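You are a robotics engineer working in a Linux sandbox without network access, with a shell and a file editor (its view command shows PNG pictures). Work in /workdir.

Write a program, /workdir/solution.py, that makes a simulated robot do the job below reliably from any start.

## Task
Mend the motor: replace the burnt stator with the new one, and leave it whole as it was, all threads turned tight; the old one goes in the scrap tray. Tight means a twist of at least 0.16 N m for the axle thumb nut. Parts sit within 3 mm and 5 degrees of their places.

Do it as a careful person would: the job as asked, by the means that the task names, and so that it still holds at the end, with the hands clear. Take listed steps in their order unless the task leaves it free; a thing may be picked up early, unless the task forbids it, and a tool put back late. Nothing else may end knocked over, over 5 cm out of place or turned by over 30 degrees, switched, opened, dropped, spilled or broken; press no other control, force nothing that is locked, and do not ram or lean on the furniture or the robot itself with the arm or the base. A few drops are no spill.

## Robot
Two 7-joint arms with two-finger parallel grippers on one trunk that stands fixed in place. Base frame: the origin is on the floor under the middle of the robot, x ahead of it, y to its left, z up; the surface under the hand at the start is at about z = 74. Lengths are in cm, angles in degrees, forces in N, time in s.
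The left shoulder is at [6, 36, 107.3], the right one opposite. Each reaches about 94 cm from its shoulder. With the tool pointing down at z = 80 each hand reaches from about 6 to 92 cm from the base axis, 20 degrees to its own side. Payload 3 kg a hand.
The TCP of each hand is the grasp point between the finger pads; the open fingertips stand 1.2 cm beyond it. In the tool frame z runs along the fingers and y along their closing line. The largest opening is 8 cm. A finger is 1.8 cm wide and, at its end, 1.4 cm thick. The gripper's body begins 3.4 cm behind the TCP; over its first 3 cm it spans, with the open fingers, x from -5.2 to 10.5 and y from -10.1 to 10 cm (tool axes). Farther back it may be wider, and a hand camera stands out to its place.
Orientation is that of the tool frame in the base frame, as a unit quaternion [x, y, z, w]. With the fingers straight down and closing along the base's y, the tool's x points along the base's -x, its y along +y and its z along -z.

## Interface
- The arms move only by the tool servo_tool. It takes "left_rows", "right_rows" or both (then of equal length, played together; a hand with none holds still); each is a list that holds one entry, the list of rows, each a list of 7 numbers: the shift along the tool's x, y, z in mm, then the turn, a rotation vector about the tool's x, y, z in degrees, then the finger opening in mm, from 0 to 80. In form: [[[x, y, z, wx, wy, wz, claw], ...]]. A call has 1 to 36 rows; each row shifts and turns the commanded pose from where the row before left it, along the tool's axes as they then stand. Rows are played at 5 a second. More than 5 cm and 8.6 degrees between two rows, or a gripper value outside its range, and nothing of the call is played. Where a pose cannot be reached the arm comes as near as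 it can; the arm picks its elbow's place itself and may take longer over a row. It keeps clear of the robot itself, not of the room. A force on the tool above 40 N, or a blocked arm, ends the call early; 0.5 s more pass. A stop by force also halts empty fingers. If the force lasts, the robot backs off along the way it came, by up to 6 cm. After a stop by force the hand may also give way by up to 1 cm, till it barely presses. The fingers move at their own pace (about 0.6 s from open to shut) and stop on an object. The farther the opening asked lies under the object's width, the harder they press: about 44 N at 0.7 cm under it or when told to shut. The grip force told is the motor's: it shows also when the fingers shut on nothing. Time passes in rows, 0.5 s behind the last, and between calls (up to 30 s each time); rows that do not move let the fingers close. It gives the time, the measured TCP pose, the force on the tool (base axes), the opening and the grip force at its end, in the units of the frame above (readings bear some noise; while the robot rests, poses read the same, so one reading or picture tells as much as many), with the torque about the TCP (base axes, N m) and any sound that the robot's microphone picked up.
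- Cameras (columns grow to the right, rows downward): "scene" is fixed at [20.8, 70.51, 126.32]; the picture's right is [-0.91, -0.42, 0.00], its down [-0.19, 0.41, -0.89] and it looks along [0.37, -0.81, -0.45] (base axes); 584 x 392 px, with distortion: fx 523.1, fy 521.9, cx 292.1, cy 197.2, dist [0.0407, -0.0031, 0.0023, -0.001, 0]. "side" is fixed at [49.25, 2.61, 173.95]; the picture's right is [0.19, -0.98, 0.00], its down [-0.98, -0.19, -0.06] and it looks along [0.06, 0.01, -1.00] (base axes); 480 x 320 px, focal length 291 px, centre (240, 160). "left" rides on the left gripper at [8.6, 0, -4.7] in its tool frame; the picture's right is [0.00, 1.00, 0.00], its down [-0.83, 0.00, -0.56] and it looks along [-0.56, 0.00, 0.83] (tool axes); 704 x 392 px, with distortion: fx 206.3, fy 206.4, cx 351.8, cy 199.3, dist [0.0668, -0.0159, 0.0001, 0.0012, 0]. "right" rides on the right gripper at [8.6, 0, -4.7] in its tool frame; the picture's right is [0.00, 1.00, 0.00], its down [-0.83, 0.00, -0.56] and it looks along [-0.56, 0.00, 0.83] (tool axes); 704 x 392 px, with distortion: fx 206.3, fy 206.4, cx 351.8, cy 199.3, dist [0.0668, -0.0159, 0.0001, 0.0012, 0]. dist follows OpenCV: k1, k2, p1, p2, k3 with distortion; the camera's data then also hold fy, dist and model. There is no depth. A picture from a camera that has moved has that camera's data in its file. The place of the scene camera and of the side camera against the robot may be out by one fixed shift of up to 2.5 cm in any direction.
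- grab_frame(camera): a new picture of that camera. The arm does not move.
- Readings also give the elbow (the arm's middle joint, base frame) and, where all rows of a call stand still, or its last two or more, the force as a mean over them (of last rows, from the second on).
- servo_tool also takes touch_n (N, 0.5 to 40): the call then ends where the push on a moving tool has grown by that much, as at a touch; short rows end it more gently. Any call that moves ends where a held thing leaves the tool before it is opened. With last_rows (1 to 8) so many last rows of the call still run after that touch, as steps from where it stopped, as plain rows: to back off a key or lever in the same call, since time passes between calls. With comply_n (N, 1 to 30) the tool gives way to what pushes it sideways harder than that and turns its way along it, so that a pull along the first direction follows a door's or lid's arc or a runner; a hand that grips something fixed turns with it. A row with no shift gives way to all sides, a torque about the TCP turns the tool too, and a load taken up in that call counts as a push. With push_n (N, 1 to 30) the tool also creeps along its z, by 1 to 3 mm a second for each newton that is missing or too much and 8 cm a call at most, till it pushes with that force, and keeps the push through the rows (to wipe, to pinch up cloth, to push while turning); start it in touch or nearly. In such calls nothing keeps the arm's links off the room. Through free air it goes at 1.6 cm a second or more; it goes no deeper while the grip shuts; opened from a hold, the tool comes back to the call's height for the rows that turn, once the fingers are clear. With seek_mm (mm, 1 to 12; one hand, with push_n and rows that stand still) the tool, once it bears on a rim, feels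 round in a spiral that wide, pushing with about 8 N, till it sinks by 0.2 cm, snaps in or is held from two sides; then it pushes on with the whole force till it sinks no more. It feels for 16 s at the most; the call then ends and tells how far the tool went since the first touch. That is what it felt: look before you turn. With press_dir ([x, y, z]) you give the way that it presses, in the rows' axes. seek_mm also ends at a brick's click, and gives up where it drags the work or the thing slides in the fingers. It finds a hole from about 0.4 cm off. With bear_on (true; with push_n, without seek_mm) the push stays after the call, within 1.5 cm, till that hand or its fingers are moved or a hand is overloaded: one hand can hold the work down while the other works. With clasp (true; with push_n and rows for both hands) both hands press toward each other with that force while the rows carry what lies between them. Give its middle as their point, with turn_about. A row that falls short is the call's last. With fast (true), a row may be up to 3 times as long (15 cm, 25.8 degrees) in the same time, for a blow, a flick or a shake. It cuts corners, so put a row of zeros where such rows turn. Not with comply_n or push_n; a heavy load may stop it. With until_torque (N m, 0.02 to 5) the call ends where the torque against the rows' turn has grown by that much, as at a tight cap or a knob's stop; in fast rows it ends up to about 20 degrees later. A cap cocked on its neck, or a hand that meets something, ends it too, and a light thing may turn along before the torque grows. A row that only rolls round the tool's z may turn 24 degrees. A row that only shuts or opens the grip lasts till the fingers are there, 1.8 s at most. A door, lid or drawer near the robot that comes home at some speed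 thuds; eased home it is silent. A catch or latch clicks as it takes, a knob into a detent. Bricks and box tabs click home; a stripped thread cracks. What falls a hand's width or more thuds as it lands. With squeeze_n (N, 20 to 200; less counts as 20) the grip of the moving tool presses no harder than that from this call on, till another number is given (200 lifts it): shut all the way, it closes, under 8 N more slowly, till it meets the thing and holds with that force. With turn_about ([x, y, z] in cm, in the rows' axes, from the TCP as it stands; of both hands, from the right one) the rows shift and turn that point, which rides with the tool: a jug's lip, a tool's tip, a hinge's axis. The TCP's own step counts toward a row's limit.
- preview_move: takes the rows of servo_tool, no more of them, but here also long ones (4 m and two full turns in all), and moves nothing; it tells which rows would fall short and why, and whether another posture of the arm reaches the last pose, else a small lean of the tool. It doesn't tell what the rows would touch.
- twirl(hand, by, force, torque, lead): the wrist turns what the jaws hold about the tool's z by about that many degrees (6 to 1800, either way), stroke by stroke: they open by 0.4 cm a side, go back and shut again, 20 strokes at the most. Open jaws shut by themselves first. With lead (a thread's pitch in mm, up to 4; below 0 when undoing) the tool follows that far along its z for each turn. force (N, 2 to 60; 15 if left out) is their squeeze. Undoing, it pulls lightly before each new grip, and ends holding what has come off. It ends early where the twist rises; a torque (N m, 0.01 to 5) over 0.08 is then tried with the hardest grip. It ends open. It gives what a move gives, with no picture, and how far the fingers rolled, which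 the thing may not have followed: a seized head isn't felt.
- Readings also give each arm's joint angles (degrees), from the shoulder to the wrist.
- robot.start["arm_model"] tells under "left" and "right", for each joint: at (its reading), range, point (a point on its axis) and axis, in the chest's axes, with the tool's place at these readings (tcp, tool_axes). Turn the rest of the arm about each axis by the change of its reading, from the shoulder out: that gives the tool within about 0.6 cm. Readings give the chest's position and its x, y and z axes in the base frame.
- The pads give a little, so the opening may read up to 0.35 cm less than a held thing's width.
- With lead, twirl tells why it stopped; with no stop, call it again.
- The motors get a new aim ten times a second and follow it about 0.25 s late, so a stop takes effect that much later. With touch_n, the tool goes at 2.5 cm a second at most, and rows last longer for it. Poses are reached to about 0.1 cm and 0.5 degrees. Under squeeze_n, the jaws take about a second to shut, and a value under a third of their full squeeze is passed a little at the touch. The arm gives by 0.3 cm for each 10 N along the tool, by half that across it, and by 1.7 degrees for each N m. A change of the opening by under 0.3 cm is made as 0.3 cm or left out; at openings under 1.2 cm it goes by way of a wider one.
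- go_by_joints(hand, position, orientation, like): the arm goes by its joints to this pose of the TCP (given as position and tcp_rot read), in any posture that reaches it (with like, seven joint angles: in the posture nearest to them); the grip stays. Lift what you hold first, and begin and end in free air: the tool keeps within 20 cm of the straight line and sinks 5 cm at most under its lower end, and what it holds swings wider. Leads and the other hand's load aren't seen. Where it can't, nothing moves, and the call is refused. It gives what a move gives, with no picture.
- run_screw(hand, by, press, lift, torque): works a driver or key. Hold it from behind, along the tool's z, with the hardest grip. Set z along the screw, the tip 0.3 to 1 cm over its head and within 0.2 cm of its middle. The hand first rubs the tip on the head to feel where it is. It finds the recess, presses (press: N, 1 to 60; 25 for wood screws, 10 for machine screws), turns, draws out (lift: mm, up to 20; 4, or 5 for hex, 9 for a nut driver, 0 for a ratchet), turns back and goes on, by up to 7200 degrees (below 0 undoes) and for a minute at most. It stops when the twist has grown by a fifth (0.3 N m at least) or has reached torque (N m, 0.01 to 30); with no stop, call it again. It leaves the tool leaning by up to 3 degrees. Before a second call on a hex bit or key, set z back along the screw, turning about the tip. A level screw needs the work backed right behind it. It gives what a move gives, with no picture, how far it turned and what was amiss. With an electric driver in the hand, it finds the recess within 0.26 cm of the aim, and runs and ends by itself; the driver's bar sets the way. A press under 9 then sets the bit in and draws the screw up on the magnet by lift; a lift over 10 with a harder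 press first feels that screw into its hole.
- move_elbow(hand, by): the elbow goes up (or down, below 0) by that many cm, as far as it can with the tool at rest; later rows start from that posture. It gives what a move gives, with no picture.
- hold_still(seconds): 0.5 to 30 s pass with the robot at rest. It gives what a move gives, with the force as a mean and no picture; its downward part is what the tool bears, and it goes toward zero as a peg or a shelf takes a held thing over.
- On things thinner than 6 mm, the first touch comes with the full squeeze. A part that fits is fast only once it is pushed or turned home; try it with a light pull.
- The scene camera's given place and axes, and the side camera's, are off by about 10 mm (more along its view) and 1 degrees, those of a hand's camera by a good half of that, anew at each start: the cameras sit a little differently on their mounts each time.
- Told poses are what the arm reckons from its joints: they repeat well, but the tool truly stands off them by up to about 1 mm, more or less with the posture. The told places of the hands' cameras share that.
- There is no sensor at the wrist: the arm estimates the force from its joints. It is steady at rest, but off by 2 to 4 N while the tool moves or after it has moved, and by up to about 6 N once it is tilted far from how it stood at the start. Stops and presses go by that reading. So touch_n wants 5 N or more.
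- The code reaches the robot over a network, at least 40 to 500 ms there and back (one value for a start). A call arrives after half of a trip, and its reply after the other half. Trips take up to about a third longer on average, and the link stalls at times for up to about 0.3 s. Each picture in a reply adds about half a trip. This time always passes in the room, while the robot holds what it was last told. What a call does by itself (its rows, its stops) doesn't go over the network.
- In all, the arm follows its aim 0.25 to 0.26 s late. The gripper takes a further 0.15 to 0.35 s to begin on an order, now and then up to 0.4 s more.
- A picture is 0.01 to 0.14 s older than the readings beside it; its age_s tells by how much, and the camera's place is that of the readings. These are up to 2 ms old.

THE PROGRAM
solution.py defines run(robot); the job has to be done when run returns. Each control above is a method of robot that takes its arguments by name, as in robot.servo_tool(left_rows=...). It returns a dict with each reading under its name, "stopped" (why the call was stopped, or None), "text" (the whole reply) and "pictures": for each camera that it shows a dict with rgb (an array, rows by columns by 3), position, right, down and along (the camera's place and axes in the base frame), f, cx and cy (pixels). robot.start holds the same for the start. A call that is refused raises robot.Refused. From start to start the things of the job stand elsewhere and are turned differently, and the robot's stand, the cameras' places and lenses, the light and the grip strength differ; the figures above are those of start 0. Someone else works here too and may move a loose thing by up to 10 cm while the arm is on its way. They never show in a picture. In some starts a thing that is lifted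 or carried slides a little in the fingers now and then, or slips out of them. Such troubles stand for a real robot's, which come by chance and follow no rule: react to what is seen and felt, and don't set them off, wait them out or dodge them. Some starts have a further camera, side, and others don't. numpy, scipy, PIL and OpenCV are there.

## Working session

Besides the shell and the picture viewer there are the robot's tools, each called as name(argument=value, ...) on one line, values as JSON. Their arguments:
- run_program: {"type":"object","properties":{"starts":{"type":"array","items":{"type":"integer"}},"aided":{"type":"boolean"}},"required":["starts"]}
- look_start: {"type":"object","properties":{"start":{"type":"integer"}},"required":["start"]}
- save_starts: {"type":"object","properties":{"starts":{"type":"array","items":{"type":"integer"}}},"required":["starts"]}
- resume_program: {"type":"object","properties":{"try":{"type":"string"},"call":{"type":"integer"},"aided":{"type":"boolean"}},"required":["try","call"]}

Start 0 reads:
time: 0.0
left_position: [51.44, 20.28, 107.66]
left_tcp_rot: [0.0, 1.0, 0.0, 0.0]
left_wrist_force: [0.0, 0.0, 0.0]
left_moment: [0.0, 0.0, 0.0]
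left_finger_gap: 8.0
left_grasp_force: 0.1
left_joint angles: [12.4, -11.7, 6.4, 130.9, 1.5, 60.8, 17.9]
left_elbow: [7.41, 34.71, 139.88]
right_position: [60.14, -16.96, 109.27]
right_tcp_rot: [0.0, 1.0, 0.0, 0.0]
right_wrist_force: [0.0, 0.0, 0.0]
right_moment: [0.0, 0.0, 0.0]
right_finger_gap: 8.0
right_grasp_force: 0.0
right_joint angles: [14.7, 3.6, 4.8, 110.8, -0.3, 65.6, 19.6]
right_elbow: [15.7, -32.7, 138.29]
chest position: [-0.01, 0.0, 107.29]
chest axes: [[1.0, -0.0002, 0.0], [0.0002, 1.0, 0.0], [0.0, 0.0, 1.0]]
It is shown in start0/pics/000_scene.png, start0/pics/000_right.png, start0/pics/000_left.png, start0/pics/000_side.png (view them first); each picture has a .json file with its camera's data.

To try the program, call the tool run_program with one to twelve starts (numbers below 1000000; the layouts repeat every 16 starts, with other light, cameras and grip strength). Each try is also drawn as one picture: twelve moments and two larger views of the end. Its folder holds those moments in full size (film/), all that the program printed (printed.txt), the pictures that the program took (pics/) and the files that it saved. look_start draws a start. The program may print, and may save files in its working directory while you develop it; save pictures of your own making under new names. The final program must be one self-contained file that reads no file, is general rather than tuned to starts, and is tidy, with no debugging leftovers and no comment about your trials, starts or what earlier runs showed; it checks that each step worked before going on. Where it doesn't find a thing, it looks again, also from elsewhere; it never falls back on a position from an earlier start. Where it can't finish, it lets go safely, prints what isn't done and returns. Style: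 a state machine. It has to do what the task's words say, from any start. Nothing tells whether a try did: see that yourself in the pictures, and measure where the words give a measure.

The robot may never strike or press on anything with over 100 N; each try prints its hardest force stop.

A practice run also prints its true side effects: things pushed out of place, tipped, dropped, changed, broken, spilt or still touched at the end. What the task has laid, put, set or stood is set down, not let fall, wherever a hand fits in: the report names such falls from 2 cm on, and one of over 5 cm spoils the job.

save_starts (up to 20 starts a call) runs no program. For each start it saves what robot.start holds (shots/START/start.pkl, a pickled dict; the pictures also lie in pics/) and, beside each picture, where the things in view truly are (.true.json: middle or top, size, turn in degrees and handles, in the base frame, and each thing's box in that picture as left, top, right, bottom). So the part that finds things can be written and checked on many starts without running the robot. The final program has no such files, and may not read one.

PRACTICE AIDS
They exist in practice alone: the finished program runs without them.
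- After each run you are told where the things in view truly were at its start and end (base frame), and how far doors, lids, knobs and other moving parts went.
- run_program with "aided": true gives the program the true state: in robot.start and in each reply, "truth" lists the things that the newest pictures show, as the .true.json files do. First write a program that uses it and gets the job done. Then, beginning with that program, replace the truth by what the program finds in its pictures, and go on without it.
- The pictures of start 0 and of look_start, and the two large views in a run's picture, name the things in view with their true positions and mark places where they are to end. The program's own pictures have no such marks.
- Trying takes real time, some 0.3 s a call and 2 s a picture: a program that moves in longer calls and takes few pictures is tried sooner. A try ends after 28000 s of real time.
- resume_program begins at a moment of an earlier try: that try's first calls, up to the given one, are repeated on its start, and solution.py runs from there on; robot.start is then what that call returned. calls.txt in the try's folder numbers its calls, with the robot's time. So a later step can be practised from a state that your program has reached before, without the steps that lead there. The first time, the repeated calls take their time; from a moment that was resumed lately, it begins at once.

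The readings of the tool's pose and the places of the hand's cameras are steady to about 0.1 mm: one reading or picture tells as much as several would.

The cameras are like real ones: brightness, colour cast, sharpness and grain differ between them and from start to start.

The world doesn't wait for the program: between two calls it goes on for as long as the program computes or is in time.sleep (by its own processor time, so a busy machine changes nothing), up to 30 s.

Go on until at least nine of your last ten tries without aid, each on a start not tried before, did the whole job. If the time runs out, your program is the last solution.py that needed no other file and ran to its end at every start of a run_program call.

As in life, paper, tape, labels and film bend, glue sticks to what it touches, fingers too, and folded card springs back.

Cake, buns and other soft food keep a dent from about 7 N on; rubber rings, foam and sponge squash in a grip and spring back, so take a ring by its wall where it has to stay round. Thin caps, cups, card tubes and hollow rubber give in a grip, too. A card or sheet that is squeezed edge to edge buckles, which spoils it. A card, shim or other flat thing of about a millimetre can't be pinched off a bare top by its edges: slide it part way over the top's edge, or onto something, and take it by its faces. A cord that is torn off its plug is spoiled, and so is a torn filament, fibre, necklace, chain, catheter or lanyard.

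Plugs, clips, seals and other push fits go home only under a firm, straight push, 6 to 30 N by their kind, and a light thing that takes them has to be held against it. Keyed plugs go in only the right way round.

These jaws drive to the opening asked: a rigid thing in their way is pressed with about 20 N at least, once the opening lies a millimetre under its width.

```bash
cd /workdir; ls -laR . | head -60; nproc; free -g; python3 -c "import cv2, scipy, numpy; print(cv2.__version__, scipy.__version__, numpy.__version__)"
```

```text
.:
total 16
drwxr-xr-x  4 agent agent 4096 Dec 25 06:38 .
drwxr-xr-x 22 root  root  4096 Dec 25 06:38 ..
drwxr-xr-x  2 agent agent 4096 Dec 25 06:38 pics
drwxr-xr-x  3 agent agent 4096 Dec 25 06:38 start0

./pics:
total 8
drwxr-xr-x 2 agent agent 4096 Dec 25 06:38 .
drwxr-xr-x 4 agent agent 4096 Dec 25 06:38 ..

./start0:
total 12
drwxr-xr-x 3 agent agent 4096 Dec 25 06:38 .
drwxr-xr-x 4 agent agent 4096 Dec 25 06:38 ..
drwxr-xr-x 2 agent agent 4096 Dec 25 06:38 pics

./start0/pics:
total 1156
drwxr-xr-x 2 agent agent   4096 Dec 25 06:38 .
drwxr-xr-x 3 agent agent   4096 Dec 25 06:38 ..
-rw-r--r-- 1 agent agent    273 Jan  1  1970 000_left.json
-rw-r--r-- 1 agent agent 367453 Jan  1  1970 000_left.png
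-rw-r--r-- 1 agent agent    272 Jan  1  1970 000_right.json
-rw-r--r-- 1 agent agent 310510 Jan  1  1970 000_right.png
-rw-r--r-- 1 agent agent    274 Jan  1  1970 000_scene.json
-rw-r--r-- 1 agent agent 267652 Jan  1  1970 000_scene.png
-rw-r--r-- 1 agent agent    194 Jan  1  1970 000_side.json
-rw-r--r-- 1 agent agent 205052 Jan  1  1970 000_side.png
2
               total        used        free      shared  buff/cache   available
Mem:               3           0           3           0           0           3
Swap:              0           0           0
4.12.0 1.16.1 2.3.5
```

View /workdir/start0/pics/000_scene.png

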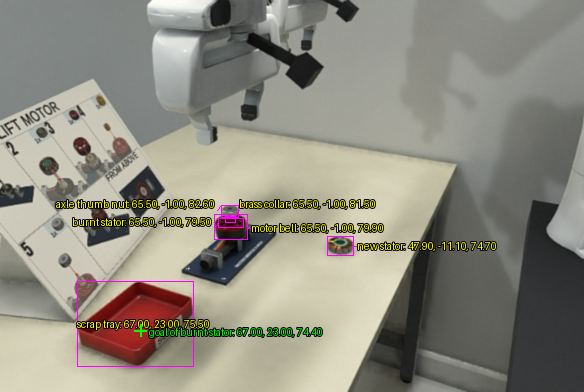

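View /workdir/start0/pics/000_right.png

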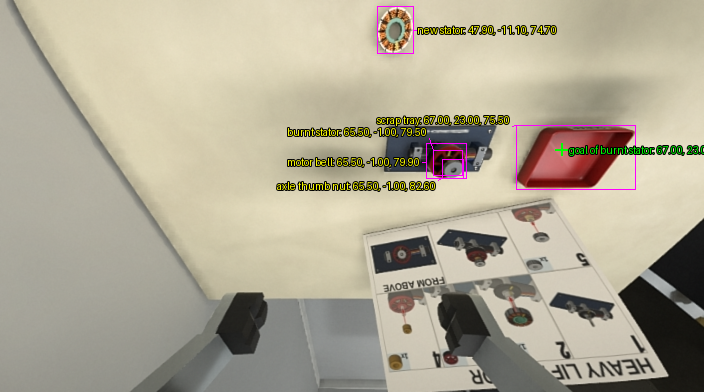

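View /workdir/start0/pics/000_left.png

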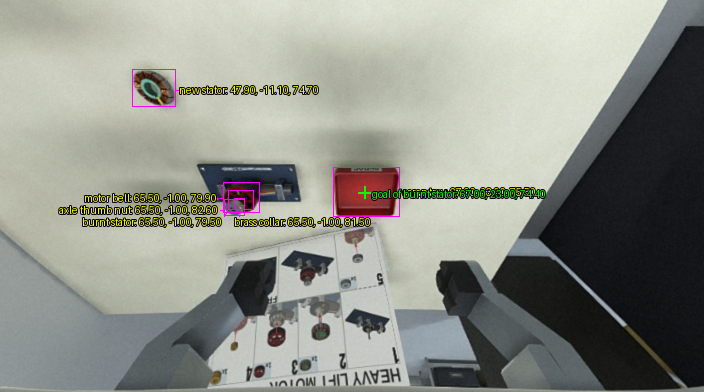

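View /workdir/start0/pics/000_side.png

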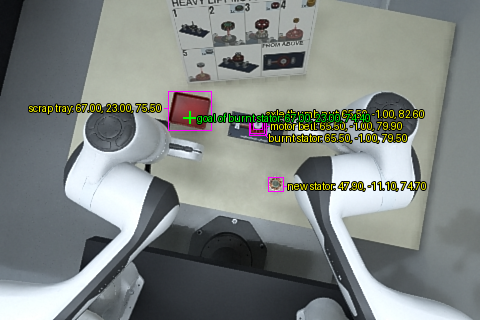

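save_starts(starts=[0,1,2,3,4,5,6,7,8,9,10,11,12,13,14,15])

```text
shots/0: start.pkl, pics/000_scene.true.json, pics/000_right.true.json, pics/000_left.true.json, pics/000_side.true.json
shots/1: start.pkl, pics/000_scene.true.json, pics/000_right.true.json, pics/000_left.true.json, pics/000_side.true.json
shots/2: start.pkl, pics/000_scene.true.json, pics/000_right.true.json, pics/000_left.true.json, pics/000_side.true.json
shots/3: start.pkl, pics/000_scene.true.json, pics/000_right.true.json, pics/000_left.true.json, pics/000_side.true.json
shots/4: start.pkl, pics/000_scene.true.json, pics/000_right.true.json, pics/000_left.true.json, pics/000_side.true.json
shots/5: start.pkl, pics/000_scene.true.json, pics/000_right.true.json, pics/000_left.true.json, pics/000_side.true.json
shots/6: start.pkl, pics/000_scene.true.json, pics/000_right.true.json, pics/000_left.true.json, pics/000_side.true.json
shots/7: start.pkl, pics/000_scene.true.json, pics/000_right.true.json, pics/000_left.true.json, pics/000_side.true.json
shots/8: start.pkl, pics/000_scene.true.json, pics/000_right.true.json, pics/000_left.true.json, pics/000_side.true.json
shots/9: start.pkl, pics/000_scene.true.json, pics/000_right.true.json, pics/000_left.true.json, pics/000_side.true.json
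shots/10: start.pkl, pics/000_scene.true.json, pics/000_right.true.json, pics/000_left.true.json, pics/000_side.true.json
shots/11: start.pkl, pics/000_scene.true.json, pics/000_right.true.json, pics/000_left.true.json, pics/000_side.true.json
shots/12: start.pkl, pics/000_scene.true.json, pics/000_right.true.json, pics/000_left.true.json, pics/000_side.true.json
shots/13: start.pkl, pics/000_scene.true.json, pics/000_right.true.json, pics/000_left.true.json, pics/000_side.true.json
shots/14: start.pkl, pics/000_scene.true.json, pics/000_right.true.json, pics/000_left.true.json, pics/000_side.true.json
shots/15: start.pkl, pics/000_scene.true.json, pics/000_right.true.json, pics/000_left.true.json, pics/000_side.true.json
```

```bash
cd /workdir; cat start0/pics/*.json; ls -R shots | head -40
```

```text
{"position": [42.87, 20.34, 112.37], "right": [0.0009, 1.0, -0.0001], "down": [0.8271, -0.0007, 0.5621], "along": [0.5621, -0.0006, -0.8271], "f": 206.3, "cx": 351.8, "cy": 199.3, "fy": 206.4, "dist": [0.0668, -0.0159, 0.0001, 0.0012, 0], "model": "radial", "age_s": 0.036}{"position": [51.6, -16.93, 113.93], "right": [0.0006, 1.0, 0.0003], "down": [0.8274, -0.0006, 0.5617], "along": [0.5617, -0.0001, -0.8274], "f": 206.3, "cx": 351.8, "cy": 199.3, "fy": 206.4, "dist": [0.0668, -0.0159, 0.0001, 0.0012, 0], "model": "radial", "age_s": 0.045}{"position": [20.8, 70.51, 126.32], "right": [-0.9088, -0.4172, 0.0], "down": [-0.1866, 0.4065, -0.8944], "along": [0.3732, -0.8128, -0.4473], "f": 523.1, "cx": 292.1, "cy": 197.2, "fy": 521.9, "dist": [0.0407, -0.0031, 0.0023, -0.001, 0], "model": "radial", "age_s": 0.027}{"position": [49.25, 2.61, 173.95], "right": [0.1872, -0.9823, 0.0], "down": [-0.9803, -0.1868, -0.0636], "along": [0.0624, 0.0119, -0.998], "f": 291.1, "cx": 240.0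, "cy": 160.0, "age_s": 0.014}shots:
0
1
10
11
12
13
14
15
2
3
4
5
6
7
8
9

shots/0:
pics
start.pkl

shots/0/pics:
000_left.json
000_left.png
000_left.true.json
000_right.json
000_right.png
000_right.true.json
000_scene.json
000_scene.png
000_scene.true.json
000_side.json
000_side.png
000_side.true.json

shots/1:
pics
start.pkl
```

```bash
cd /workdir; cat shots/0/pics/000_scene.true.json; echo; python3 -c "
import pickle, numpy as np
s=pickle.load(open('shots/0/start.pkl','rb'))
for k,v in s.items():
    if k=='pictures':
        for c,p in v.items(): print(c,{a:(b if a!='rgb' else b.shape) for a,b in p.items()})
    else: print(k,repr(v))
"
```

```text
{"time_s": 0.0, "things": [{"name": "new stator", "centre": [47.9, -11.1, 74.7], "size": [4.6, 4.6, 1.4], "yaw": 106.0, "tilt": 0, "foot_top_z": [74.0, 75.4], "box": [327, 236, 353, 255]}, {"name": "brass collar", "centre": [65.5, -1.0, 81.5], "size": [1.8, 1.8, 0.9], "yaw": -90.0, "tilt": 0, "foot_top_z": [81.0, 81.9], "box": [225, 216, 235, 222]}, {"name": "motor bell", "centre": [65.5, -1.0, 79.9], "size": [5.8, 5.6, 2.3], "yaw": -90.0, "tilt": 0, "foot_top_z": [78.7, 81.0], "box": [214, 214, 247, 239]}, {"name": "axle thumb nut", "centre": [65.5, -1.0, 82.6], "size": [2.8, 2.8, 1.3], "yaw": -90.0, "tilt": 0, "foot_top_z": [81.9, 83.2], "box": [221, 205, 238, 217]}, {"name": "burnt stator", "centre": [65.5, -1.0, 79.5], "size": [4.6, 4.6, 1.4], "yaw": -90.0, "tilt": 0, "foot_top_z": [78.8, 80.2], "box": [218, 218, 243, 227]}, {"name": "scrap tray", "top": [67.0, 23.0, 74.4], "size": [11.6, 9.6], "yaw": -90.0}, {"name": "scrap tray", "centre": [67.0, 23.0, 75.5], "size": [13.0, 11.0, 3.0], "yaw": -90.0, "tilt": 0, "foot_top_z": [74.0, 77.0], "box": [77, 281, 193, 366]}]}
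stopped None
text 'time: 0.0\nleft_position: [51.44, 20.28, 107.66]\nleft_tcp_rot: [0.0, 1.0, 0.0, 0.0]\nleft_wrist_force: [0.0, 0.0, 0.0]\nleft_moment: [0.0, 0.0, 0.0]\nleft_finger_gap: 8.0\nleft_grasp_force: 0.1\nleft_joint angles: [12.4, -11.7, 6.4, 130.9, 1.5, 60.8, 17.9]\nleft_elbow: [7.41, 34.71, 139.88]\nright_position: [60.14, -16.96, 109.27]\nright_tcp_rot: [0.0, 1.0, 0.0, 0.0]\nright_wrist_force: [0.0, 0.0, 0.0]\nright_moment: [0.0, 0.0, 0.0]\nright_finger_gap: 8.0\nright_grasp_force: 0.0\nright_joint angles: [14.7, 3.6, 4.8, 110.8, -0.3, 65.6, 19.6]\nright_elbow: [15.7, -32.7, 138.29]\nchest position: [-0.01, 0.0, 107.29]\nchest axes: [[1.0, -0.0002, 0.0], [0.0002, 1.0, 0.0], [0.0, 0.0, 1.0]]'
time 0.0
left_position [51.44, 20.28, 107.66]
left_tcp_rot [0.0, 1.0, 0.0, 0.0]
left_wrist_force [0.0, 0.0, 0.0]
left_moment [0.0, 0.0, 0.0]
left_finger_gap 8.0
left_grasp_force 0.1
left_joint angles [12.4, -11.7, 6.4, 130.9, 1.5, 60.8, 17.9]
left_elbow [7.41, 34.71, 139.88]
right_position [60.14, -16.96, 109.27]
right_tcp_rot [0.0, 1.0, 0.0, 0.0]
right_wrist_force [0.0, 0.0, 0.0]
right_moment [0.0, 0.0, 0.0]
right_finger_gap 8.0
right_grasp_force 0.0
right_joint angles [14.7, 3.6, 4.8, 110.8, -0.3, 65.6, 19.6]
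right_elbow [15.7, -32.7, 138.29]
chest position [-0.01, 0.0, 107.29]
chest axes [[1.0, -0.0002, 0.0], [0.0002, 1.0, 0.0], [0.0, 0.0, 1.0]]
scene {'position': array([ 20.8 ,  70.51, 126.32]), 'right': array([-0.9088, -0.4172,  0.    ]), 'down': array([-0.1866,  0.4065, -0.8944]), 'along': array([ 0.3732, -0.8128, -0.4473]), 'f': 523.1, 'cx': 292.1, 'cy': 197.2, 'fy': 521.9, 'dist': array([ 0.0407, -0.0031,  0.0023, -0.001 ,  0.    ]), 'model': 'radial', 'age_s': 0.027, 'rgb': (392, 584, 3)}
right {'position': array([ 51.6 , -16.93, 113.93]), 'right': array([6.e-04, 1.e+00, 3.e-04]), 'down': array([ 8.274e-01, -6.000e-04,  5.617e-01]), 'along': array([ 5.617e-01, -1.000e-04, -8.274e-01]), 'f': 206.3, 'cx': 351.8, 'cy': 199.3, 'fy': 206.4, 'dist': array([ 0.0668, -0.0159,  0.0001,  0.0012,  0.    ]), 'model': 'radial', 'age_s': 0.045, 'rgb': (392, 704, 3)}
left {'position': array([ 42.87,  20.34, 112.37]), 'right': array([ 9.e-04,  1.e+00, -1.e-04]), 'down': array([ 8.271e-01, -7.000e-04,  5.621e-01]), 'along': array([ 5.621e-01, -6.000e-04, -8.271e-01]), 'f': 206.3, 'cx': 351.8, 'cy': 199.3, 'fy': 206.4, 'dist': array([ 0.0668, -0.0159,  0.0001,  0.0012,  0.    ]), 'model': 'radial', 'age_s': 0.036, 'rgb': (392, 704, 3)}
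side {'position': array([ 49.25,   2.61, 173.95]), 'right': array([ 0.1872, -0.9823,  0.    ]), 'down': array([-0.9803, -0.1868, -0.0636]), 'along': array([ 0.0624,  0.0119, -0.998 ]), 'f': 291.1, 'cx': 240.0, 'cy': 160.0, 'age_s': 0.014, 'rgb': (320, 480, 3)}
arm_model {'left': {'at': [12.38, -11.69, 6.41, 130.86, 1.48, 60.76, 17.94], 'range': [[-164.0, 164.0], [-99.0, 99.0], [-164.0, 164.0], [6.0, 174.0], [-164.0, 164.0], [-33.0, 179.0], [-209.0, 119.0]], 'point': [[6.0, 36.0, 0.0], [6.0, 36.0, 0.0], [-0.25, 37.37, 30.94], [7.39, 34.75, 32.61], [43.04, 22.99, 21.05], [43.04, 22.99, 21.05], [51.41, 20.28, 10.35]], 'axis': [[0.0, 0.0, -1.0], [0.2144, 0.9768, 0.0], [0.1979, -0.0434, -0.9793], [0.3199, 0.9472, 0.0226], [-0.8302, 0.2687, 0.4884], [0.3079, 0.9514, 0.0], [-0.0001, 0.0, 1.0]], 'slides': [False, False, False, False, False, False, False], 'tcp': [51.41, 20.28, 0.35], 'tool_axes': [[-1.0, 0.0, -0.0001], [0.0, 1.0, 0.0], [0.0001, 0.0, -1.0]]}, 'right': {'at': [14.73, 3.61, 4.77, 110.8, -0.31, 65.6, 19.61], 'range': [[-164.0, 164.0], [-99.0, 99.0], [-164.0, 164.0], [6.0, 174.0], [-164.0, 164.0], [-33.0, 179.0], [-209.0, 119.0]], 'point': [[6.0, -36.0, 0.0], [6.0, -36.0, 0.0], [7.92, -35.49, 31.54], [15.68, -32.74, 31.02], [51.85, -19.9, 22.67], [51.85, -19.9, 22.67], [60.14, -16.94, 11.97]], 'axis': [[0.0, 0.0, 1.0], [-0.2543, 0.9671, 0.0], [0.0609, 0.016, 0.998], [-0.3337, 0.9427, 0.0052], [0.8578, 0.306, -0.413], [-0.3358, 0.9419, 0.0004], [0.0, 0.0004, -1.0]], 'slides': [False, False, False, False, False, False, False], 'tcp': [60.14, -16.93, 1.97], 'tool_axes': [[-1.0, -0.0002, 0.0], [-0.0002, 1.0, 0.0004], [0.0, 0.0004, -1.0]]}}
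```

```bash
cd /workdir; python3 -c "
import json,pickle
for i in range(16):
    d={}
    for c in ['scene','left','right','side']:
        t=json.load(open(f'shots/{i}/pics/000_{c}.true.json'))
        for o in (t if isinstance(t,list) else t.get('things',t)):
            d[o['name']]=o
    s=pickle.load(open(f'shots/{i}/start.pkl','rb'))
    print(i,s['left_position'],s['right_position'],s['chest position'],s['pictures']['scene']['position'])
    for k,o in d.items(): print('   ',{a:b for a,b in o.items() if a!='box'})
" | head -150
```

```text
0 [51.44, 20.28, 107.66] [60.14, -16.96, 109.27] [-0.01, 0.0, 107.29] [ 20.8   70.51 126.32]
    {'name': 'new stator', 'centre': [47.9, -11.1, 74.7], 'size': [4.6, 4.6, 1.4], 'yaw': 106.0, 'tilt': 0, 'foot_top_z': [74.0, 75.4]}
    {'name': 'brass collar', 'centre': [65.5, -1.0, 81.5], 'size': [1.8, 1.8, 0.9], 'yaw': -90.0, 'tilt': 0, 'foot_top_z': [81.0, 81.9]}
    {'name': 'motor bell', 'centre': [65.5, -1.0, 79.9], 'size': [5.8, 5.6, 2.3], 'yaw': -90.0, 'tilt': 0, 'foot_top_z': [78.7, 81.0]}
    {'name': 'axle thumb nut', 'centre': [65.5, -1.0, 82.6], 'size': [2.8, 2.8, 1.3], 'yaw': -90.0, 'tilt': 0, 'foot_top_z': [81.9, 83.2]}
    {'name': 'burnt stator', 'centre': [65.5, -1.0, 79.5], 'size': [4.6, 4.6, 1.4], 'yaw': -90.0, 'tilt': 0, 'foot_top_z': [78.8, 80.2]}
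    {'name': 'scrap tray', 'centre': [67.0, 23.0, 75.5], 'size': [13.0, 11.0, 3.0], 'yaw': -90.0, 'tilt': 0, 'foot_top_z': [74.0, 77.0]}
1 [52.99, 25.62, 104.78] [54.3, -19.61, 110.12] [-0.0, 0.01, 107.29] [ 53.23  76.27 110.67]
    {'name': 'new stator', 'centre': [56.7, -10.9, 74.7], 'size': [4.6, 4.6, 1.4], 'yaw': -9.0, 'tilt': 0, 'foot_top_z': [74.0, 75.4]}
    {'name': 'brass collar', 'centre': [70.5, -6.0, 81.5], 'size': [1.8, 1.8, 0.9], 'yaw': -90.0, 'tilt': 0, 'foot_top_z': [81.0, 81.9]}
    {'name': 'motor bell', 'centre': [70.5, -6.0, 79.9], 'size': [5.8, 5.6, 2.3], 'yaw': -90.0, 'tilt': 0, 'foot_top_z': [78.7, 81.0]}
    {'name': 'axle thumb nut', 'centre': [70.5, -6.0, 82.6], 'size': [2.8, 2.8, 1.3], 'yaw': -90.0, 'tilt': 0, 'foot_top_z': [81.9, 83.2]}
    {'name': 'burnt stator', 'centre': [70.5, -6.0, 79.5], 'size': [4.6, 4.6, 1.4], 'yaw': -90.0, 'tilt': 0, 'foot_top_z': [78.8, 80.2]}
    {'name': 'scrap tray', 'centre': [72.0, 18.0, 75.5], 'size': [13.0, 11.0, 3.0], 'yaw': -90.0, 'tilt': 0, 'foot_top_z': [74.0, 77.0]}
2 [61.49, 16.16, 111.65] [58.34, -38.55, 108.27] [0.01, 0.02, 107.31] [ 14.27 -63.   123.43]
    {'name': 'new stator', 'centre': [61.5, -16.5, 74.7], 'size': [4.6, 4.6, 1.4], 'yaw': 129.0, 'tilt': 0, 'foot_top_z': [74.0, 75.4]}
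    {'name': 'brass collar', 'centre': [70.5, -16.0, 81.5], 'size': [1.8, 1.8, 0.9], 'yaw': -90.0, 'tilt': 0, 'foot_top_z': [81.0, 81.9]}
    {'name': 'motor bell', 'centre': [70.5, -16.0, 79.9], 'size': [5.8, 5.6, 2.3], 'yaw': -90.0, 'tilt': 0, 'foot_top_z': [78.7, 81.0]}
    {'name': 'axle thumb nut', 'centre': [70.5, -16.0, 82.6], 'size': [2.8, 2.8, 1.3], 'yaw': -90.0, 'tilt': 0, 'foot_top_z': [81.9, 83.2]}
    {'name': 'burnt stator', 'centre': [70.5, -16.0, 79.5], 'size': [4.6, 4.6, 1.4], 'yaw': -90.0, 'tilt': 0, 'foot_top_z': [78.8, 80.2]}
    {'name': 'scrap tray', 'centre': [72.0, 8.0, 75.5], 'size': [13.0, 11.0, 3.0], 'yaw': -90.0, 'tilt': 0, 'foot_top_z': [74.0, 77.0]}
3 [52.71, 15.79, 110.53] [49.75, -25.83, 107.97] [0.02, 0.01, 107.3] [ 31.42  59.69 112.57]
    {'name': 'new stator', 'centre': [70.8, -28.1, 74.7], 'size': [4.6, 4.6, 1.4], 'yaw': 105.0, 'tilt': 0, 'foot_top_z': [74.0, 75.4]}
    {'name': 'brass collar', 'centre': [65.5, -11.0, 81.5], 'size': [1.8, 1.8, 0.9], 'yaw': -90.0, 'tilt': 0, 'foot_top_z': [81.0, 81.9]}
    {'name': 'motor bell', 'centre': [65.5, -11.0, 79.9], 'size': [5.8, 5.6, 2.3], 'yaw': -90.0, 'tilt': 0, 'foot_top_z': [78.7, 81.0]}
    {'name': 'axle thumb nut', 'centre': [65.5, -11.0, 82.6], 'size': [2.8, 2.8, 1.3], 'yaw': -90.0, 'tilt': 0, 'foot_top_z': [81.9, 83.2]}
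    {'name': 'burnt stator', 'centre': [65.5, -11.0, 79.5], 'size': [4.6, 4.6, 1.4], 'yaw': -90.0, 'tilt': 0, 'foot_top_z': [78.8, 80.2]}
    {'name': 'scrap tray', 'centre': [67.0, 13.0, 75.5], 'size': [13.0, 11.0, 3.0], 'yaw': -90.0, 'tilt': 0, 'foot_top_z': [74.0, 77.0]}
4 [53.68, 16.96, 111.61] [49.73, -23.84, 109.39] [-0.02, 0.0, 107.32] [ 18.26  57.47 110.78]
    {'name': 'new stator', 'centre': [62.0, 1.8, 74.7], 'size': [4.6, 4.6, 1.4], 'yaw': 91.0, 'tilt': 0, 'foot_top_z': [74.0, 75.4]}
    {'name': 'brass collar', 'centre': [65.5, -11.0, 81.5], 'size': [1.8, 1.8, 0.9], 'yaw': -90.0, 'tilt': 0, 'foot_top_z': [81.0, 81.9]}
    {'name': 'motor bell', 'centre': [65.5, -11.0, 79.9], 'size': [5.8, 5.6, 2.3], 'yaw': -90.0, 'tilt': 0, 'foot_top_z': [78.7, 81.0]}
    {'name': 'axle thumb nut', 'centre': [65.5, -11.0, 82.6], 'size': [2.8, 2.8, 1.3], 'yaw': -90.0, 'tilt': 0, 'foot_top_z': [81.9, 83.2]}
    {'name': 'burnt stator', 'centre': [65.5, -11.0, 79.5], 'size': [4.6, 4.6, 1.4], 'yaw': -90.0, 'tilt': 0, 'foot_top_z': [78.8, 80.2]}
    {'name': 'scrap tray', 'centre': [67.0, 13.0, 75.5], 'size': [13.0, 11.0, 3.0], 'yaw': -90.0, 'tilt': 0, 'foot_top_z': [74.0, 77.0]}
    {'name': 'leaflet', 'centre': [84.2, -21.7, 87.3], 'size': [42.0, 19.3, 26.5], 'yaw': -88.0, 'tilt': 0, 'foot_top_z': [74.0, 100.5]}
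5 [56.97, 24.9, 103.44] [52.81, -23.53, 104.65] [0.0, -0.0, 107.3] [ 23.22  74.09 108.06]
    {'name': 'new stator', 'centre': [55.6, -14.8, 74.7], 'size': [4.6, 4.6, 1.4], 'yaw': 10.0, 'tilt': 0, 'foot_top_z': [74.0, 75.4]}
    {'name': 'brass collar', 'centre': [70.5, -1.0, 81.5], 'size': [1.8, 1.8, 0.9], 'yaw': -90.0, 'tilt': 0, 'foot_top_z': [81.0, 81.9]}
    {'name': 'motor bell', 'centre': [70.5, -1.0, 79.9], 'size': [5.8, 5.6, 2.3], 'yaw': -90.0, 'tilt': 0, 'foot_top_z': [78.7, 81.0]}
    {'name': 'axle thumb nut', 'centre': [70.5, -1.0, 82.6], 'size': [2.8, 2.8, 1.3], 'yaw': -90.0, 'tilt': 0, 'foot_top_z': [81.9, 83.2]}
    {'name': 'burnt stator', 'centre': [70.5, -1.0, 79.5], 'size': [4.6, 4.6, 1.4], 'yaw': -90.0, 'tilt': 0, 'foot_top_z': [78.8, 80.2]}
    {'name': 'scrap tray', 'centre': [72.0, 23.0, 75.5], 'size': [13.0, 11.0, 3.0], 'yaw': -90.0, 'tilt': 0, 'foot_top_z': [74.0, 77.0]}
6 [53.83, 13.74, 101.69] [57.61, -25.06, 111.01] [-0.01, 0.01, 107.3] [ 23.46  56.74 110.64]
    {'name': 'new stator', 'centre': [86.0, -23.6, 74.7], 'size': [4.6, 4.6, 1.4], 'yaw': 30.0, 'tilt': 0, 'foot_top_z': [74.0, 75.4]}
    {'name': 'brass collar', 'centre': [75.5, -6.0, 81.5], 'size': [1.8, 1.8, 0.9], 'yaw': -90.0, 'tilt': 0, 'foot_top_z': [81.0, 81.9]}
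    {'name': 'motor bell', 'centre': [75.5, -6.0, 79.9], 'size': [5.8, 5.6, 2.3], 'yaw': -90.0, 'tilt': 0, 'foot_top_z': [78.7, 81.0]}
    {'name': 'axle thumb nut', 'centre': [75.5, -6.0, 82.6], 'size': [2.8, 2.8, 1.3], 'yaw': -90.0, 'tilt': 0, 'foot_top_z': [81.9, 83.2]}
    {'name': 'burnt stator', 'centre': [75.5, -6.0, 79.5], 'size': [4.6, 4.6, 1.4], 'yaw': -90.0, 'tilt': 0, 'foot_top_z': [78.8, 80.2]}
    {'name': 'scrap tray', 'centre': [77.0, 18.0, 75.5], 'size': [13.0, 11.0, 3.0], 'yaw': -90.0, 'tilt': 0, 'foot_top_z': [74.0, 77.0]}
7 [62.78, 23.15, 109.37] [58.98, -21.67, 104.64] [0.0, -0.0, 107.3] [  7.22  52.24 115.37]
    {'name': 'new stator', 'centre': [65.2, -14.4, 74.7], 'size': [4.6, 4.6, 1.4], 'yaw': -60.0, 'tilt': 0, 'foot_top_z': [74.0, 75.4]}
    {'name': 'brass collar', 'centre': [75.5, -1.0, 81.5], 'size': [1.8, 1.8, 0.9], 'yaw': -90.0, 'tilt': 0, 'foot_top_z': [81.0, 81.9]}
    {'name': 'motor bell', 'centre': [75.5, -1.0, 79.9], 'size': [5.8, 5.6, 2.3], 'yaw': -90.0, 'tilt': 0, 'foot_top_z': [78.7, 81.0]}
    {'name': 'axle thumb nut', 'centre': [75.5, -1.0, 82.6], 'size': [2.8, 2.8, 1.3], 'yaw': -90.0, 'tilt': 0, 'foot_top_z': [81.9, 83.2]}
    {'name': 'burnt stator', 'centre': [75.5, -1.0, 79.5], 'size': [4.6, 4.6, 1.4], 'yaw': -90.0, 'tilt': 0, 'foot_top_z': [78.8, 80.2]}
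    {'name': 'scrap tray', 'centre': [77.0, 23.0, 75.5], 'size': [13.0, 11.0, 3.0], 'yaw': -90.0, 'tilt': 0, 'foot_top_z': [74.0, 77.0]}
8 [61.71, 22.72, 109.38] [52.59, -18.87, 108.59] [-0.02, -0.0, 107.29] [ 20.63  52.08 122.28]
    {'name': 'new stator', 'centre': [83.8, -2.7, 74.7], 'size': [4.6, 4.6, 1.4], 'yaw': -94.0, 'tilt': 0, 'foot_top_z': [74.0, 75.4]}
    {'name': 'brass collar', 'centre': [75.5, -1.0, 81.5], 'size': [1.8, 1.8, 0.9], 'yaw': -90.0, 'tilt': 0, 'foot_top_z': [81.0, 81.9]}
    {'name': 'motor bell', 'centre': [75.5, -1.0, 79.9], 'size': [5.8, 5.6, 2.3], 'yaw': -90.0, 'tilt': 0, 'foot_top_z': [78.7, 81.0]}
    {'name': 'axle thumb nut', 'centre': [75.5, -1.0, 82.6], 'size': [2.8, 2.8, 1.3], 'yaw': -90.0, 'tilt': 0, 'foot_top_z': [81.9, 83.2]}
    {'name': 'burnt stator', 'centre': [75.5, -1.0, 79.5], 'size': [4.6, 4.6, 1.4], 'yaw': -90.0, 'tilt': 0, 'foot_top_z': [78.8, 80.2]}
    {'name': 'scrap tray', 'centre': [77.0, 23.0, 75.5], 'size': [13.0, 11.0, 3.0], 'yaw': -90.0, 'tilt': 0, 'foot_top_z': [74.0, 77.0]}
9 [65.58, 22.95, 111.91] [58.33, -36.43, 106.27] [-0.01, 0.0, 107.29] [ 45.03  67.85 120.18]
    {'name': 'new stator', 'centre': [58.4, -15.5, 74.7], 'size': [4.6, 4.6, 1.4], 'yaw': 78.0, 'tilt': 0, 'foot_top_z': [74.0, 75.4]}
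    {'name': 'brass collar', 'centre': [50.5, -11.0, 81.5], 'size': [1.8, 1.8, 0.9], 'yaw': -90.0, 'tilt': 0, 'foot_top_z': [81.0, 81.9]}
    {'name': 'motor bell', 'centre': [50.5, -11.0, 79.9], 'size': [5.8, 5.6, 2.3], 'yaw': -90.0, 'tilt': 0, 'foot_top_z': [78.7, 81.0]}
    {'name': 'axle thumb nut', 'centre': [50.5, -11.0, 82.6], 'size': [2.8, 2.8, 1.3], 'yaw': -90.0, 'tilt': 0, 'foot_top_z': [81.9, 83.2]}
    {'name': 'burnt stator', 'centre': [50.5, -11.0, 79.5], 'size': [4.6, 4.6, 1.4], 'yaw': -90.0, 'tilt': 0, 'foot_top_z': [78.8, 80.2]}
    {'name': 'scrap tray', 'centre': [52.0, 13.0, 75.5], 'size': [13.0, 11.0, 3.0], 'yaw': -90.0, 'tilt': 0, 'foot_top_z': [74.0, 77.0]}
    {'name': 'leaflet', 'centre': [79.7, -10.0, 87.3], 'size': [42.0, 19.3, 26.5], 'yaw': -103.0, 'tilt': 0, 'foot_top_z': [74.0, 100.5]}
10 [64.45, 25.14, 110.02] [49.51, -17.02, 101.74] [-0.0, -0.0, 107.29] [ 83.85  70.92 114.79]
    {'name': 'new stator', 'centre': [66.3, -18.0, 74.7], 'size': [4.6, 4.6, 1.4], 'yaw': 164.0, 'tilt': 0, 'foot_top_z': [74.0, 75.4]}
    {'name': 'brass collar', 'centre': [75.5, 4.0, 81.5], 'size': [1.8, 1.8, 0.9], 'yaw': -90.0, 'tilt': 0, 'foot_top_z': [81.0, 81.9]}
    {'name': 'motor bell', 'centre': [75.5, 4.0, 79.9], 'size': [5.8, 5.6, 2.3], 'yaw': -90.0, 'tilt': 0, 'foot_top_z': [78.7, 81.0]}
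    {'name': 'axle thumb nut', 'centre': [75.5, 4.0, 82.6], 'size': [2.8, 2.8, 1.3], 'yaw': -90.0, 'tilt': 0, 'foot_top_z': [81.9, 83.2]}
    {'name': 'burnt stator', 'centre': [75.5, 4.0, 79.5], 'size': [4.6, 4.6, 1.4], 'yaw': -90.0, 'tilt': 0, 'foot_top_z': [78.8, 80.2]}
    {'name': 'scrap tray', 'centre': [65.4, 4.5, 75.5], 'size': [13.0, 11.0, 3.0], 'yaw': 89.0, 'tilt': 0, 'foot_top_z': [74.0, 77.0]}
11 [64.59, 22.21, 112.39] [61.41, -24.0, 107.67] [-0.0, 0.02, 107.28] [ 21.77  55.61 119.01]
    {'name': 'new stator', 'centre': [69.6, -23.2, 74.7], 'size': [4.6, 4.6, 1.4], 'yaw': -4.0, 'tilt': 0, 'foot_top_z': [74.0, 75.4]}
    {'name': 'brass collar', 'centre': [75.5, -6.0, 81.5], 'size': [1.8, 1.8, 0.9], 'yaw': -90.0, 'tilt': 0, 'foot_top_z': [81.0, 81.9]}
    {'name': 'motor bell', 'centre': [75.5, -6.0, 79.9], 'size': [5.8, 5.6, 2.3], 'yaw': -90.0, 'tilt': 0, 'foot_top_z': [78.7, 81.0]}
    {'name': 'axle thumb nut', 'centre': [75.5, -6.0, 82.6], 'size': [2.8, 2.8, 1.3], 'yaw': -90.0, 'tilt': 0, 'foot_top_z': [81.9, 83.2]}
    {'name': 'burnt stator', 'centre': [75.5, -6.0, 79.5], 'size': [4.6, 4.6, 1.4], 'yaw': -90.0, 'tilt': 0, 'foot_top_z': [78.8, 80.2]}
    {'name': 'scrap tray', 'centre': [77.0, 18.0, 75.5], 'size': [13.0, 11.0, 3.0], 'yaw': -90.0, 'tilt': 0, 'foot_top_z': [74.0, 77.0]}
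12 [52.4, 9.72, 105.9] [63.0, -28.67, 108.82] [0.0, 0.0, 107.31] [ 33.28  60.27 123.55]
    {'name': 'new stator', 'centre': [62.4, -28.9, 74.7], 'size': [4.6, 4.6, 1.4], 'yaw': -126.0, 'tilt': 0, 'foot_top_z': [74.0, 75.4]}
    {'name': 'brass collar', 'centre': [80.5, -11.0, 81.5], 'size': [1.8, 1.8, 0.9], 'yaw': -90.0, 'tilt': 0, 'foot_top_z': [81.0, 81.9]}
    {'name': 'motor bell', 'centre': [80.5, -11.0, 79.9], 'size': [5.8, 5.6, 2.3], 'yaw': -90.0, 'tilt': 0, 'foot_top_z': [78.7, 81.0]}
    {'name': 'axle thumb nut', 'centre': [80.5, -11.0, 82.6], 'size': [2.8, 2.8, 1.3], 'yaw': -90.0, 'tilt': 0, 'foot_top_z': [81.9, 83.2]}
    {'name': 'burnt stator', 'centre': [80.5, -11.0, 79.5], 'size': [4.6, 4.6, 1.4], 'yaw': -90.0, 'tilt': 0, 'foot_top_z': [78.8, 80.2]}
    {'name': 'scrap tray', 'centre': [82.0, 13.0, 75.5], 'size': [13.0, 11.0, 3.0], 'yaw': -90.0, 'tilt': 0, 'foot_top_z': [74.0, 77.0]}
    {'name': 'leaflet', 'centre': [96.4, -20.4, 87.3], 'size': [42.0, 19.3, 26.5], 'yaw': -93.0, 'tilt': 0, 'foot_top_z': [74.0, 100.5]}
13 [60.59, 27.61, 109.34] [46.54, -27.99, 111.29] [-0.01, -0.0, 107.32] [ 51.89  75.67 118.22]
    {'name': 'new stator', 'centre': [81.1, -25.2, 74.7], 'size': [4.6, 4.6, 1.4], 'yaw': -98.0, 'tilt': 0, 'foot_top_z': [74.0, 75.4]}
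    {'name': 'brass collar', 'centre': [75.5, -6.0, 81.5], 'size': [1.8, 1.8, 0.9], 'yaw': -90.0, 'tilt': 0, 'foot_top_z': [81.0, 81.9]}
    {'name': 'motor bell', 'centre': [75.5, -6.0, 79.9], 'size': [5.8, 5.6, 2.3], 'yaw': -90.0, 'tilt': 0, 'foot_top_z': [78.7, 81.0]}
    {'name': 'axle thumb nut', 'centre': [75.5, -6.0, 82.6], 'size': [2.8, 2.8, 1.3], 'yaw': -90.0, 'tilt': 0, 'foot_top_z': [81.9, 83.2]}
    {'name': 'burnt stator', 'centre': [75.5, -6.0, 79.5], 'size': [4.6, 4.6, 1.4], 'yaw': -90.0, 'tilt': 0, 'foot_top_z': [78.8, 80.2]}
    {'name': 'scrap tray', 'centre': [77.0, 18.0, 75.5], 'size': [13.0, 11.0, 3.0], 'yaw': -90.0, 'tilt': 0, 'foot_top_z': [74.0, 77.0]}
14 [53.62, 14.16, 108.41] [54.5, -25.39, 107.52] [-0.01, -0.0, 107.28] [ 70.26  68.11 116.7 ]
    {'name': 'new stator', 'centre': [68.3, -17.2, 74.7], 'size': [4.6, 4.6, 1.4], 'yaw': 171.0, 'tilt': 0, 'foot_top_z': [74.0, 75.4]}
    {'name': 'brass collar', 'centre': [75.5, -11.0, 81.5], 'size': [1.8, 1.8, 0.9], 'yaw': -90.0, 'tilt': 0, 'foot_top_z': [81.0, 81.9]}
    {'name': 'motor bell', 'centre': [75.5, -11.0, 79.9], 'size': [5.8, 5.6, 2.3], 'yaw': -90.0, 'tilt': 0, 'foot_top_z': [78.7, 81.0]}
    {'name': 'axle thumb nut', 'centre': [75.5, -11.0, 82.6], 'size': [2.8, 2.8, 1.3], 'yaw': -90.0, 'tilt': 0, 'foot_top_z': [81.9, 83.2]}
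    {'name': 'burnt stator', 'centre': [75.5, -11.0, 79.5], 'size': [4.6, 4.6, 1.4], 'yaw': -90.0, 'tilt': 0, 'foot_top_z': [78.8, 80.2]}
    {'name': 'scrap tray', 'centre': [77.0, 13.0, 75.5], 'size': [13.0, 11.0, 3.0], 'yaw': -90.0, 'tilt': 0, 'foot_top_z': [74.0, 77.0]}
15 [65.19, 12.89, 108.16] [44.84, -29.14, 110.95] [-0.0, -0.01, 107.3] [ 39.97  55.5  123.38]
    {'name': 'new stator', 'centre': [70.4, -36.4, 74.7], 'size': [4.6, 4.6, 1.4], 'yaw': 102.0, 'tilt': 0, 'foot_top_z': [74.0, 75.4]}
    {'name': 'brass collar', 'centre': [75.5, -11.0, 81.5], 'size': [1.8, 1.8, 0.9], 'yaw': -90.0, 'tilt': 0, 'foot_top_z': [81.0, 81.9]}
    {'name': 'motor bell', 'centre': [75.5, -11.0, 79.9], 'size': [5.8, 5.6, 2.3], 'yaw': -90.0, 'tilt': 0, 'foot_top_z': [78.7, 81.0]}
    {'name': 'axle thumb nut', 'centre': [75.5, -11.0, 82.6], 'size': [2.8, 2.8, 1.3], 'yaw': -90.0, 'tilt': 0, 'foot_top_z': [81.9, 83.2]}
    {'name': 'burnt stator', 'centre': [75.5, -11.0, 79.5], 'size': [4.6, 4.6, 1.4], 'yaw': -90.0, 'tilt': 0, 'foot_top_z': [78.8, 80.2]}
    {'name': 'scrap tray', 'centre': [77.0, 13.0, 75.5], 'size': [13.0, 11.0, 3.0], 'yaw': -90.0, 'tilt': 0, 'foot_top_z': [74.0, 77.0]}
```

```bash
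cd /workdir; mkdir -p tmp; python3 -c "
import cv2, numpy as np, pickle
for cam,name,cols in [('side','side',4),('scene','scene',4)]:
    ims=[]
    for i in range(16):
        s=pickle.load(open(f'shots/{i}/start.pkl','rb'))
        if cam in s['pictures']: im=s['pictures'][cam]['rgb'][:,:,::-1].copy()
        else: im=np.zeros_like(ims[0])
        im=cv2.resize(im,(480,320),interpolation=cv2.INTER_AREA)
        cv2.putText(im,str(i),(5,25),0,0.8,(0,255,255),2)
        ims.append(im)
    cv2.imwrite(f'tmp/{name}.png',np.vstack([np.hstack(ims[r*4:r*4+4]) for r in range(4)]))
for i in range(16):
    s=pickle.load(open(f'shots/{i}/start.pkl','rb'))
    print(i,{c:(p['rgb'].shape,p['f'],p['cx'],p['cy']) for c,p in s['pictures'].items()})
"
```

```text
0 {'scene': ((392, 584, 3), 523.1, 292.1, 197.2), 'right': ((392, 704, 3), 206.3, 351.8, 199.3), 'left': ((392, 704, 3), 206.3, 351.8, 199.3), 'side': ((320, 480, 3), 291.1, 240.0, 160.0)}
1 {'scene': ((392, 584, 3), 496.8, 292.1, 197.2), 'right': ((392, 704, 3), 206.3, 351.8, 199.3), 'left': ((392, 704, 3), 206.3, 351.8, 199.3), 'side': ((320, 480, 3), 369.1, 240.0, 160.0)}
2 {'scene': ((392, 584, 3), 523.1, 292.1, 197.2), 'right': ((392, 704, 3), 206.3, 351.8, 199.3), 'left': ((392, 704, 3), 206.3, 351.8, 199.3), 'side': ((320, 480, 3), 390.9, 240.0, 160.0)}
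3 {'scene': ((392, 584, 3), 467.8, 292.1, 197.2), 'right': ((392, 704, 3), 206.3, 351.8, 199.3), 'left': ((392, 704, 3), 206.3, 351.8, 199.3), 'side': ((320, 480, 3), 439.6, 240.0, 160.0)}
4 {'scene': ((392, 584, 3), 513.9, 292.1, 197.2), 'right': ((392, 704, 3), 206.3, 351.8, 199.3), 'left': ((392, 704, 3), 206.3, 351.8, 199.3), 'side': ((320, 480, 3), 439.6, 240.0, 160.0)}
5 {'scene': ((392, 584, 3), 523.1, 292.1, 197.2), 'right': ((392, 704, 3), 206.3, 351.8, 199.3), 'left': ((392, 704, 3), 206.3, 351.8, 199.3), 'side': ((320, 480, 3), 386.4, 240.0, 160.0)}
6 {'scene': ((392, 584, 3), 523.1, 292.1, 197.2), 'right': ((392, 704, 3), 206.3, 351.8, 199.3), 'left': ((392, 704, 3), 206.3, 351.8, 199.3), 'side': ((320, 480, 3), 439.6, 240.0, 160.0)}
7 {'scene': ((392, 584, 3), 523.1, 292.1, 197.2), 'right': ((392, 704, 3), 206.3, 351.8, 199.3), 'left': ((392, 704, 3), 206.3, 351.8, 199.3), 'side': ((320, 480, 3), 439.6, 240.0, 160.0)}
8 {'scene': ((392, 584, 3), 523.1, 292.1, 197.2), 'right': ((392, 704, 3), 206.3, 351.8, 199.3), 'left': ((392, 704, 3), 206.3, 351.8, 199.3), 'side': ((320, 480, 3), 439.6, 240.0, 160.0)}
9 {'scene': ((392, 584, 3), 465.9, 292.1, 197.2), 'right': ((392, 704, 3), 206.3, 351.8, 199.3), 'left': ((392, 704, 3), 206.3, 351.8, 199.3), 'side': ((320, 480, 3), 437.7, 240.0, 160.0)}
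10 {'scene': ((392, 584, 3), 523.1, 292.1, 197.2), 'right': ((392, 704, 3), 206.3, 351.8, 199.3), 'left': ((392, 704, 3), 206.3, 351.8, 199.3), 'side': ((320, 480, 3), 428.5, 240.0, 160.0)}
11 {'scene': ((392, 584, 3), 509.3, 292.1, 197.2), 'right': ((392, 704, 3), 206.3, 351.8, 199.3), 'left': ((392, 704, 3), 206.3, 351.8, 199.3), 'side': ((320, 480, 3), 439.6, 240.0, 160.0)}
12 {'scene': ((392, 584, 3), 515.3, 292.1, 197.2), 'right': ((392, 704, 3), 206.3, 351.8, 199.3), 'left': ((392, 704, 3), 206.3, 351.8, 199.3), 'side': ((320, 480, 3), 439.6, 240.0, 160.0)}
13 {'scene': ((392, 584, 3), 523.1, 292.1, 197.2), 'right': ((392, 704, 3), 206.3, 351.8, 199.3), 'left': ((392, 704, 3), 206.3, 351.8, 199.3), 'side': ((320, 480, 3), 439.6, 240.0, 160.0)}
14 {'scene': ((392, 584, 3), 464.7, 292.1, 197.2), 'right': ((392, 704, 3), 206.3, 351.8, 199.3), 'left': ((392, 704, 3), 206.3, 351.8, 199.3), 'side': ((320, 480, 3), 336.1, 240.0, 160.0)}
15 {'scene': ((392, 584, 3), 494.4, 292.1, 197.2), 'right': ((392, 704, 3), 206.3, 351.8, 199.3), 'left': ((392, 704, 3), 206.3, 351.8, 199.3), 'side': ((320, 480, 3), 439.6, 240.0, 160.0)}
```

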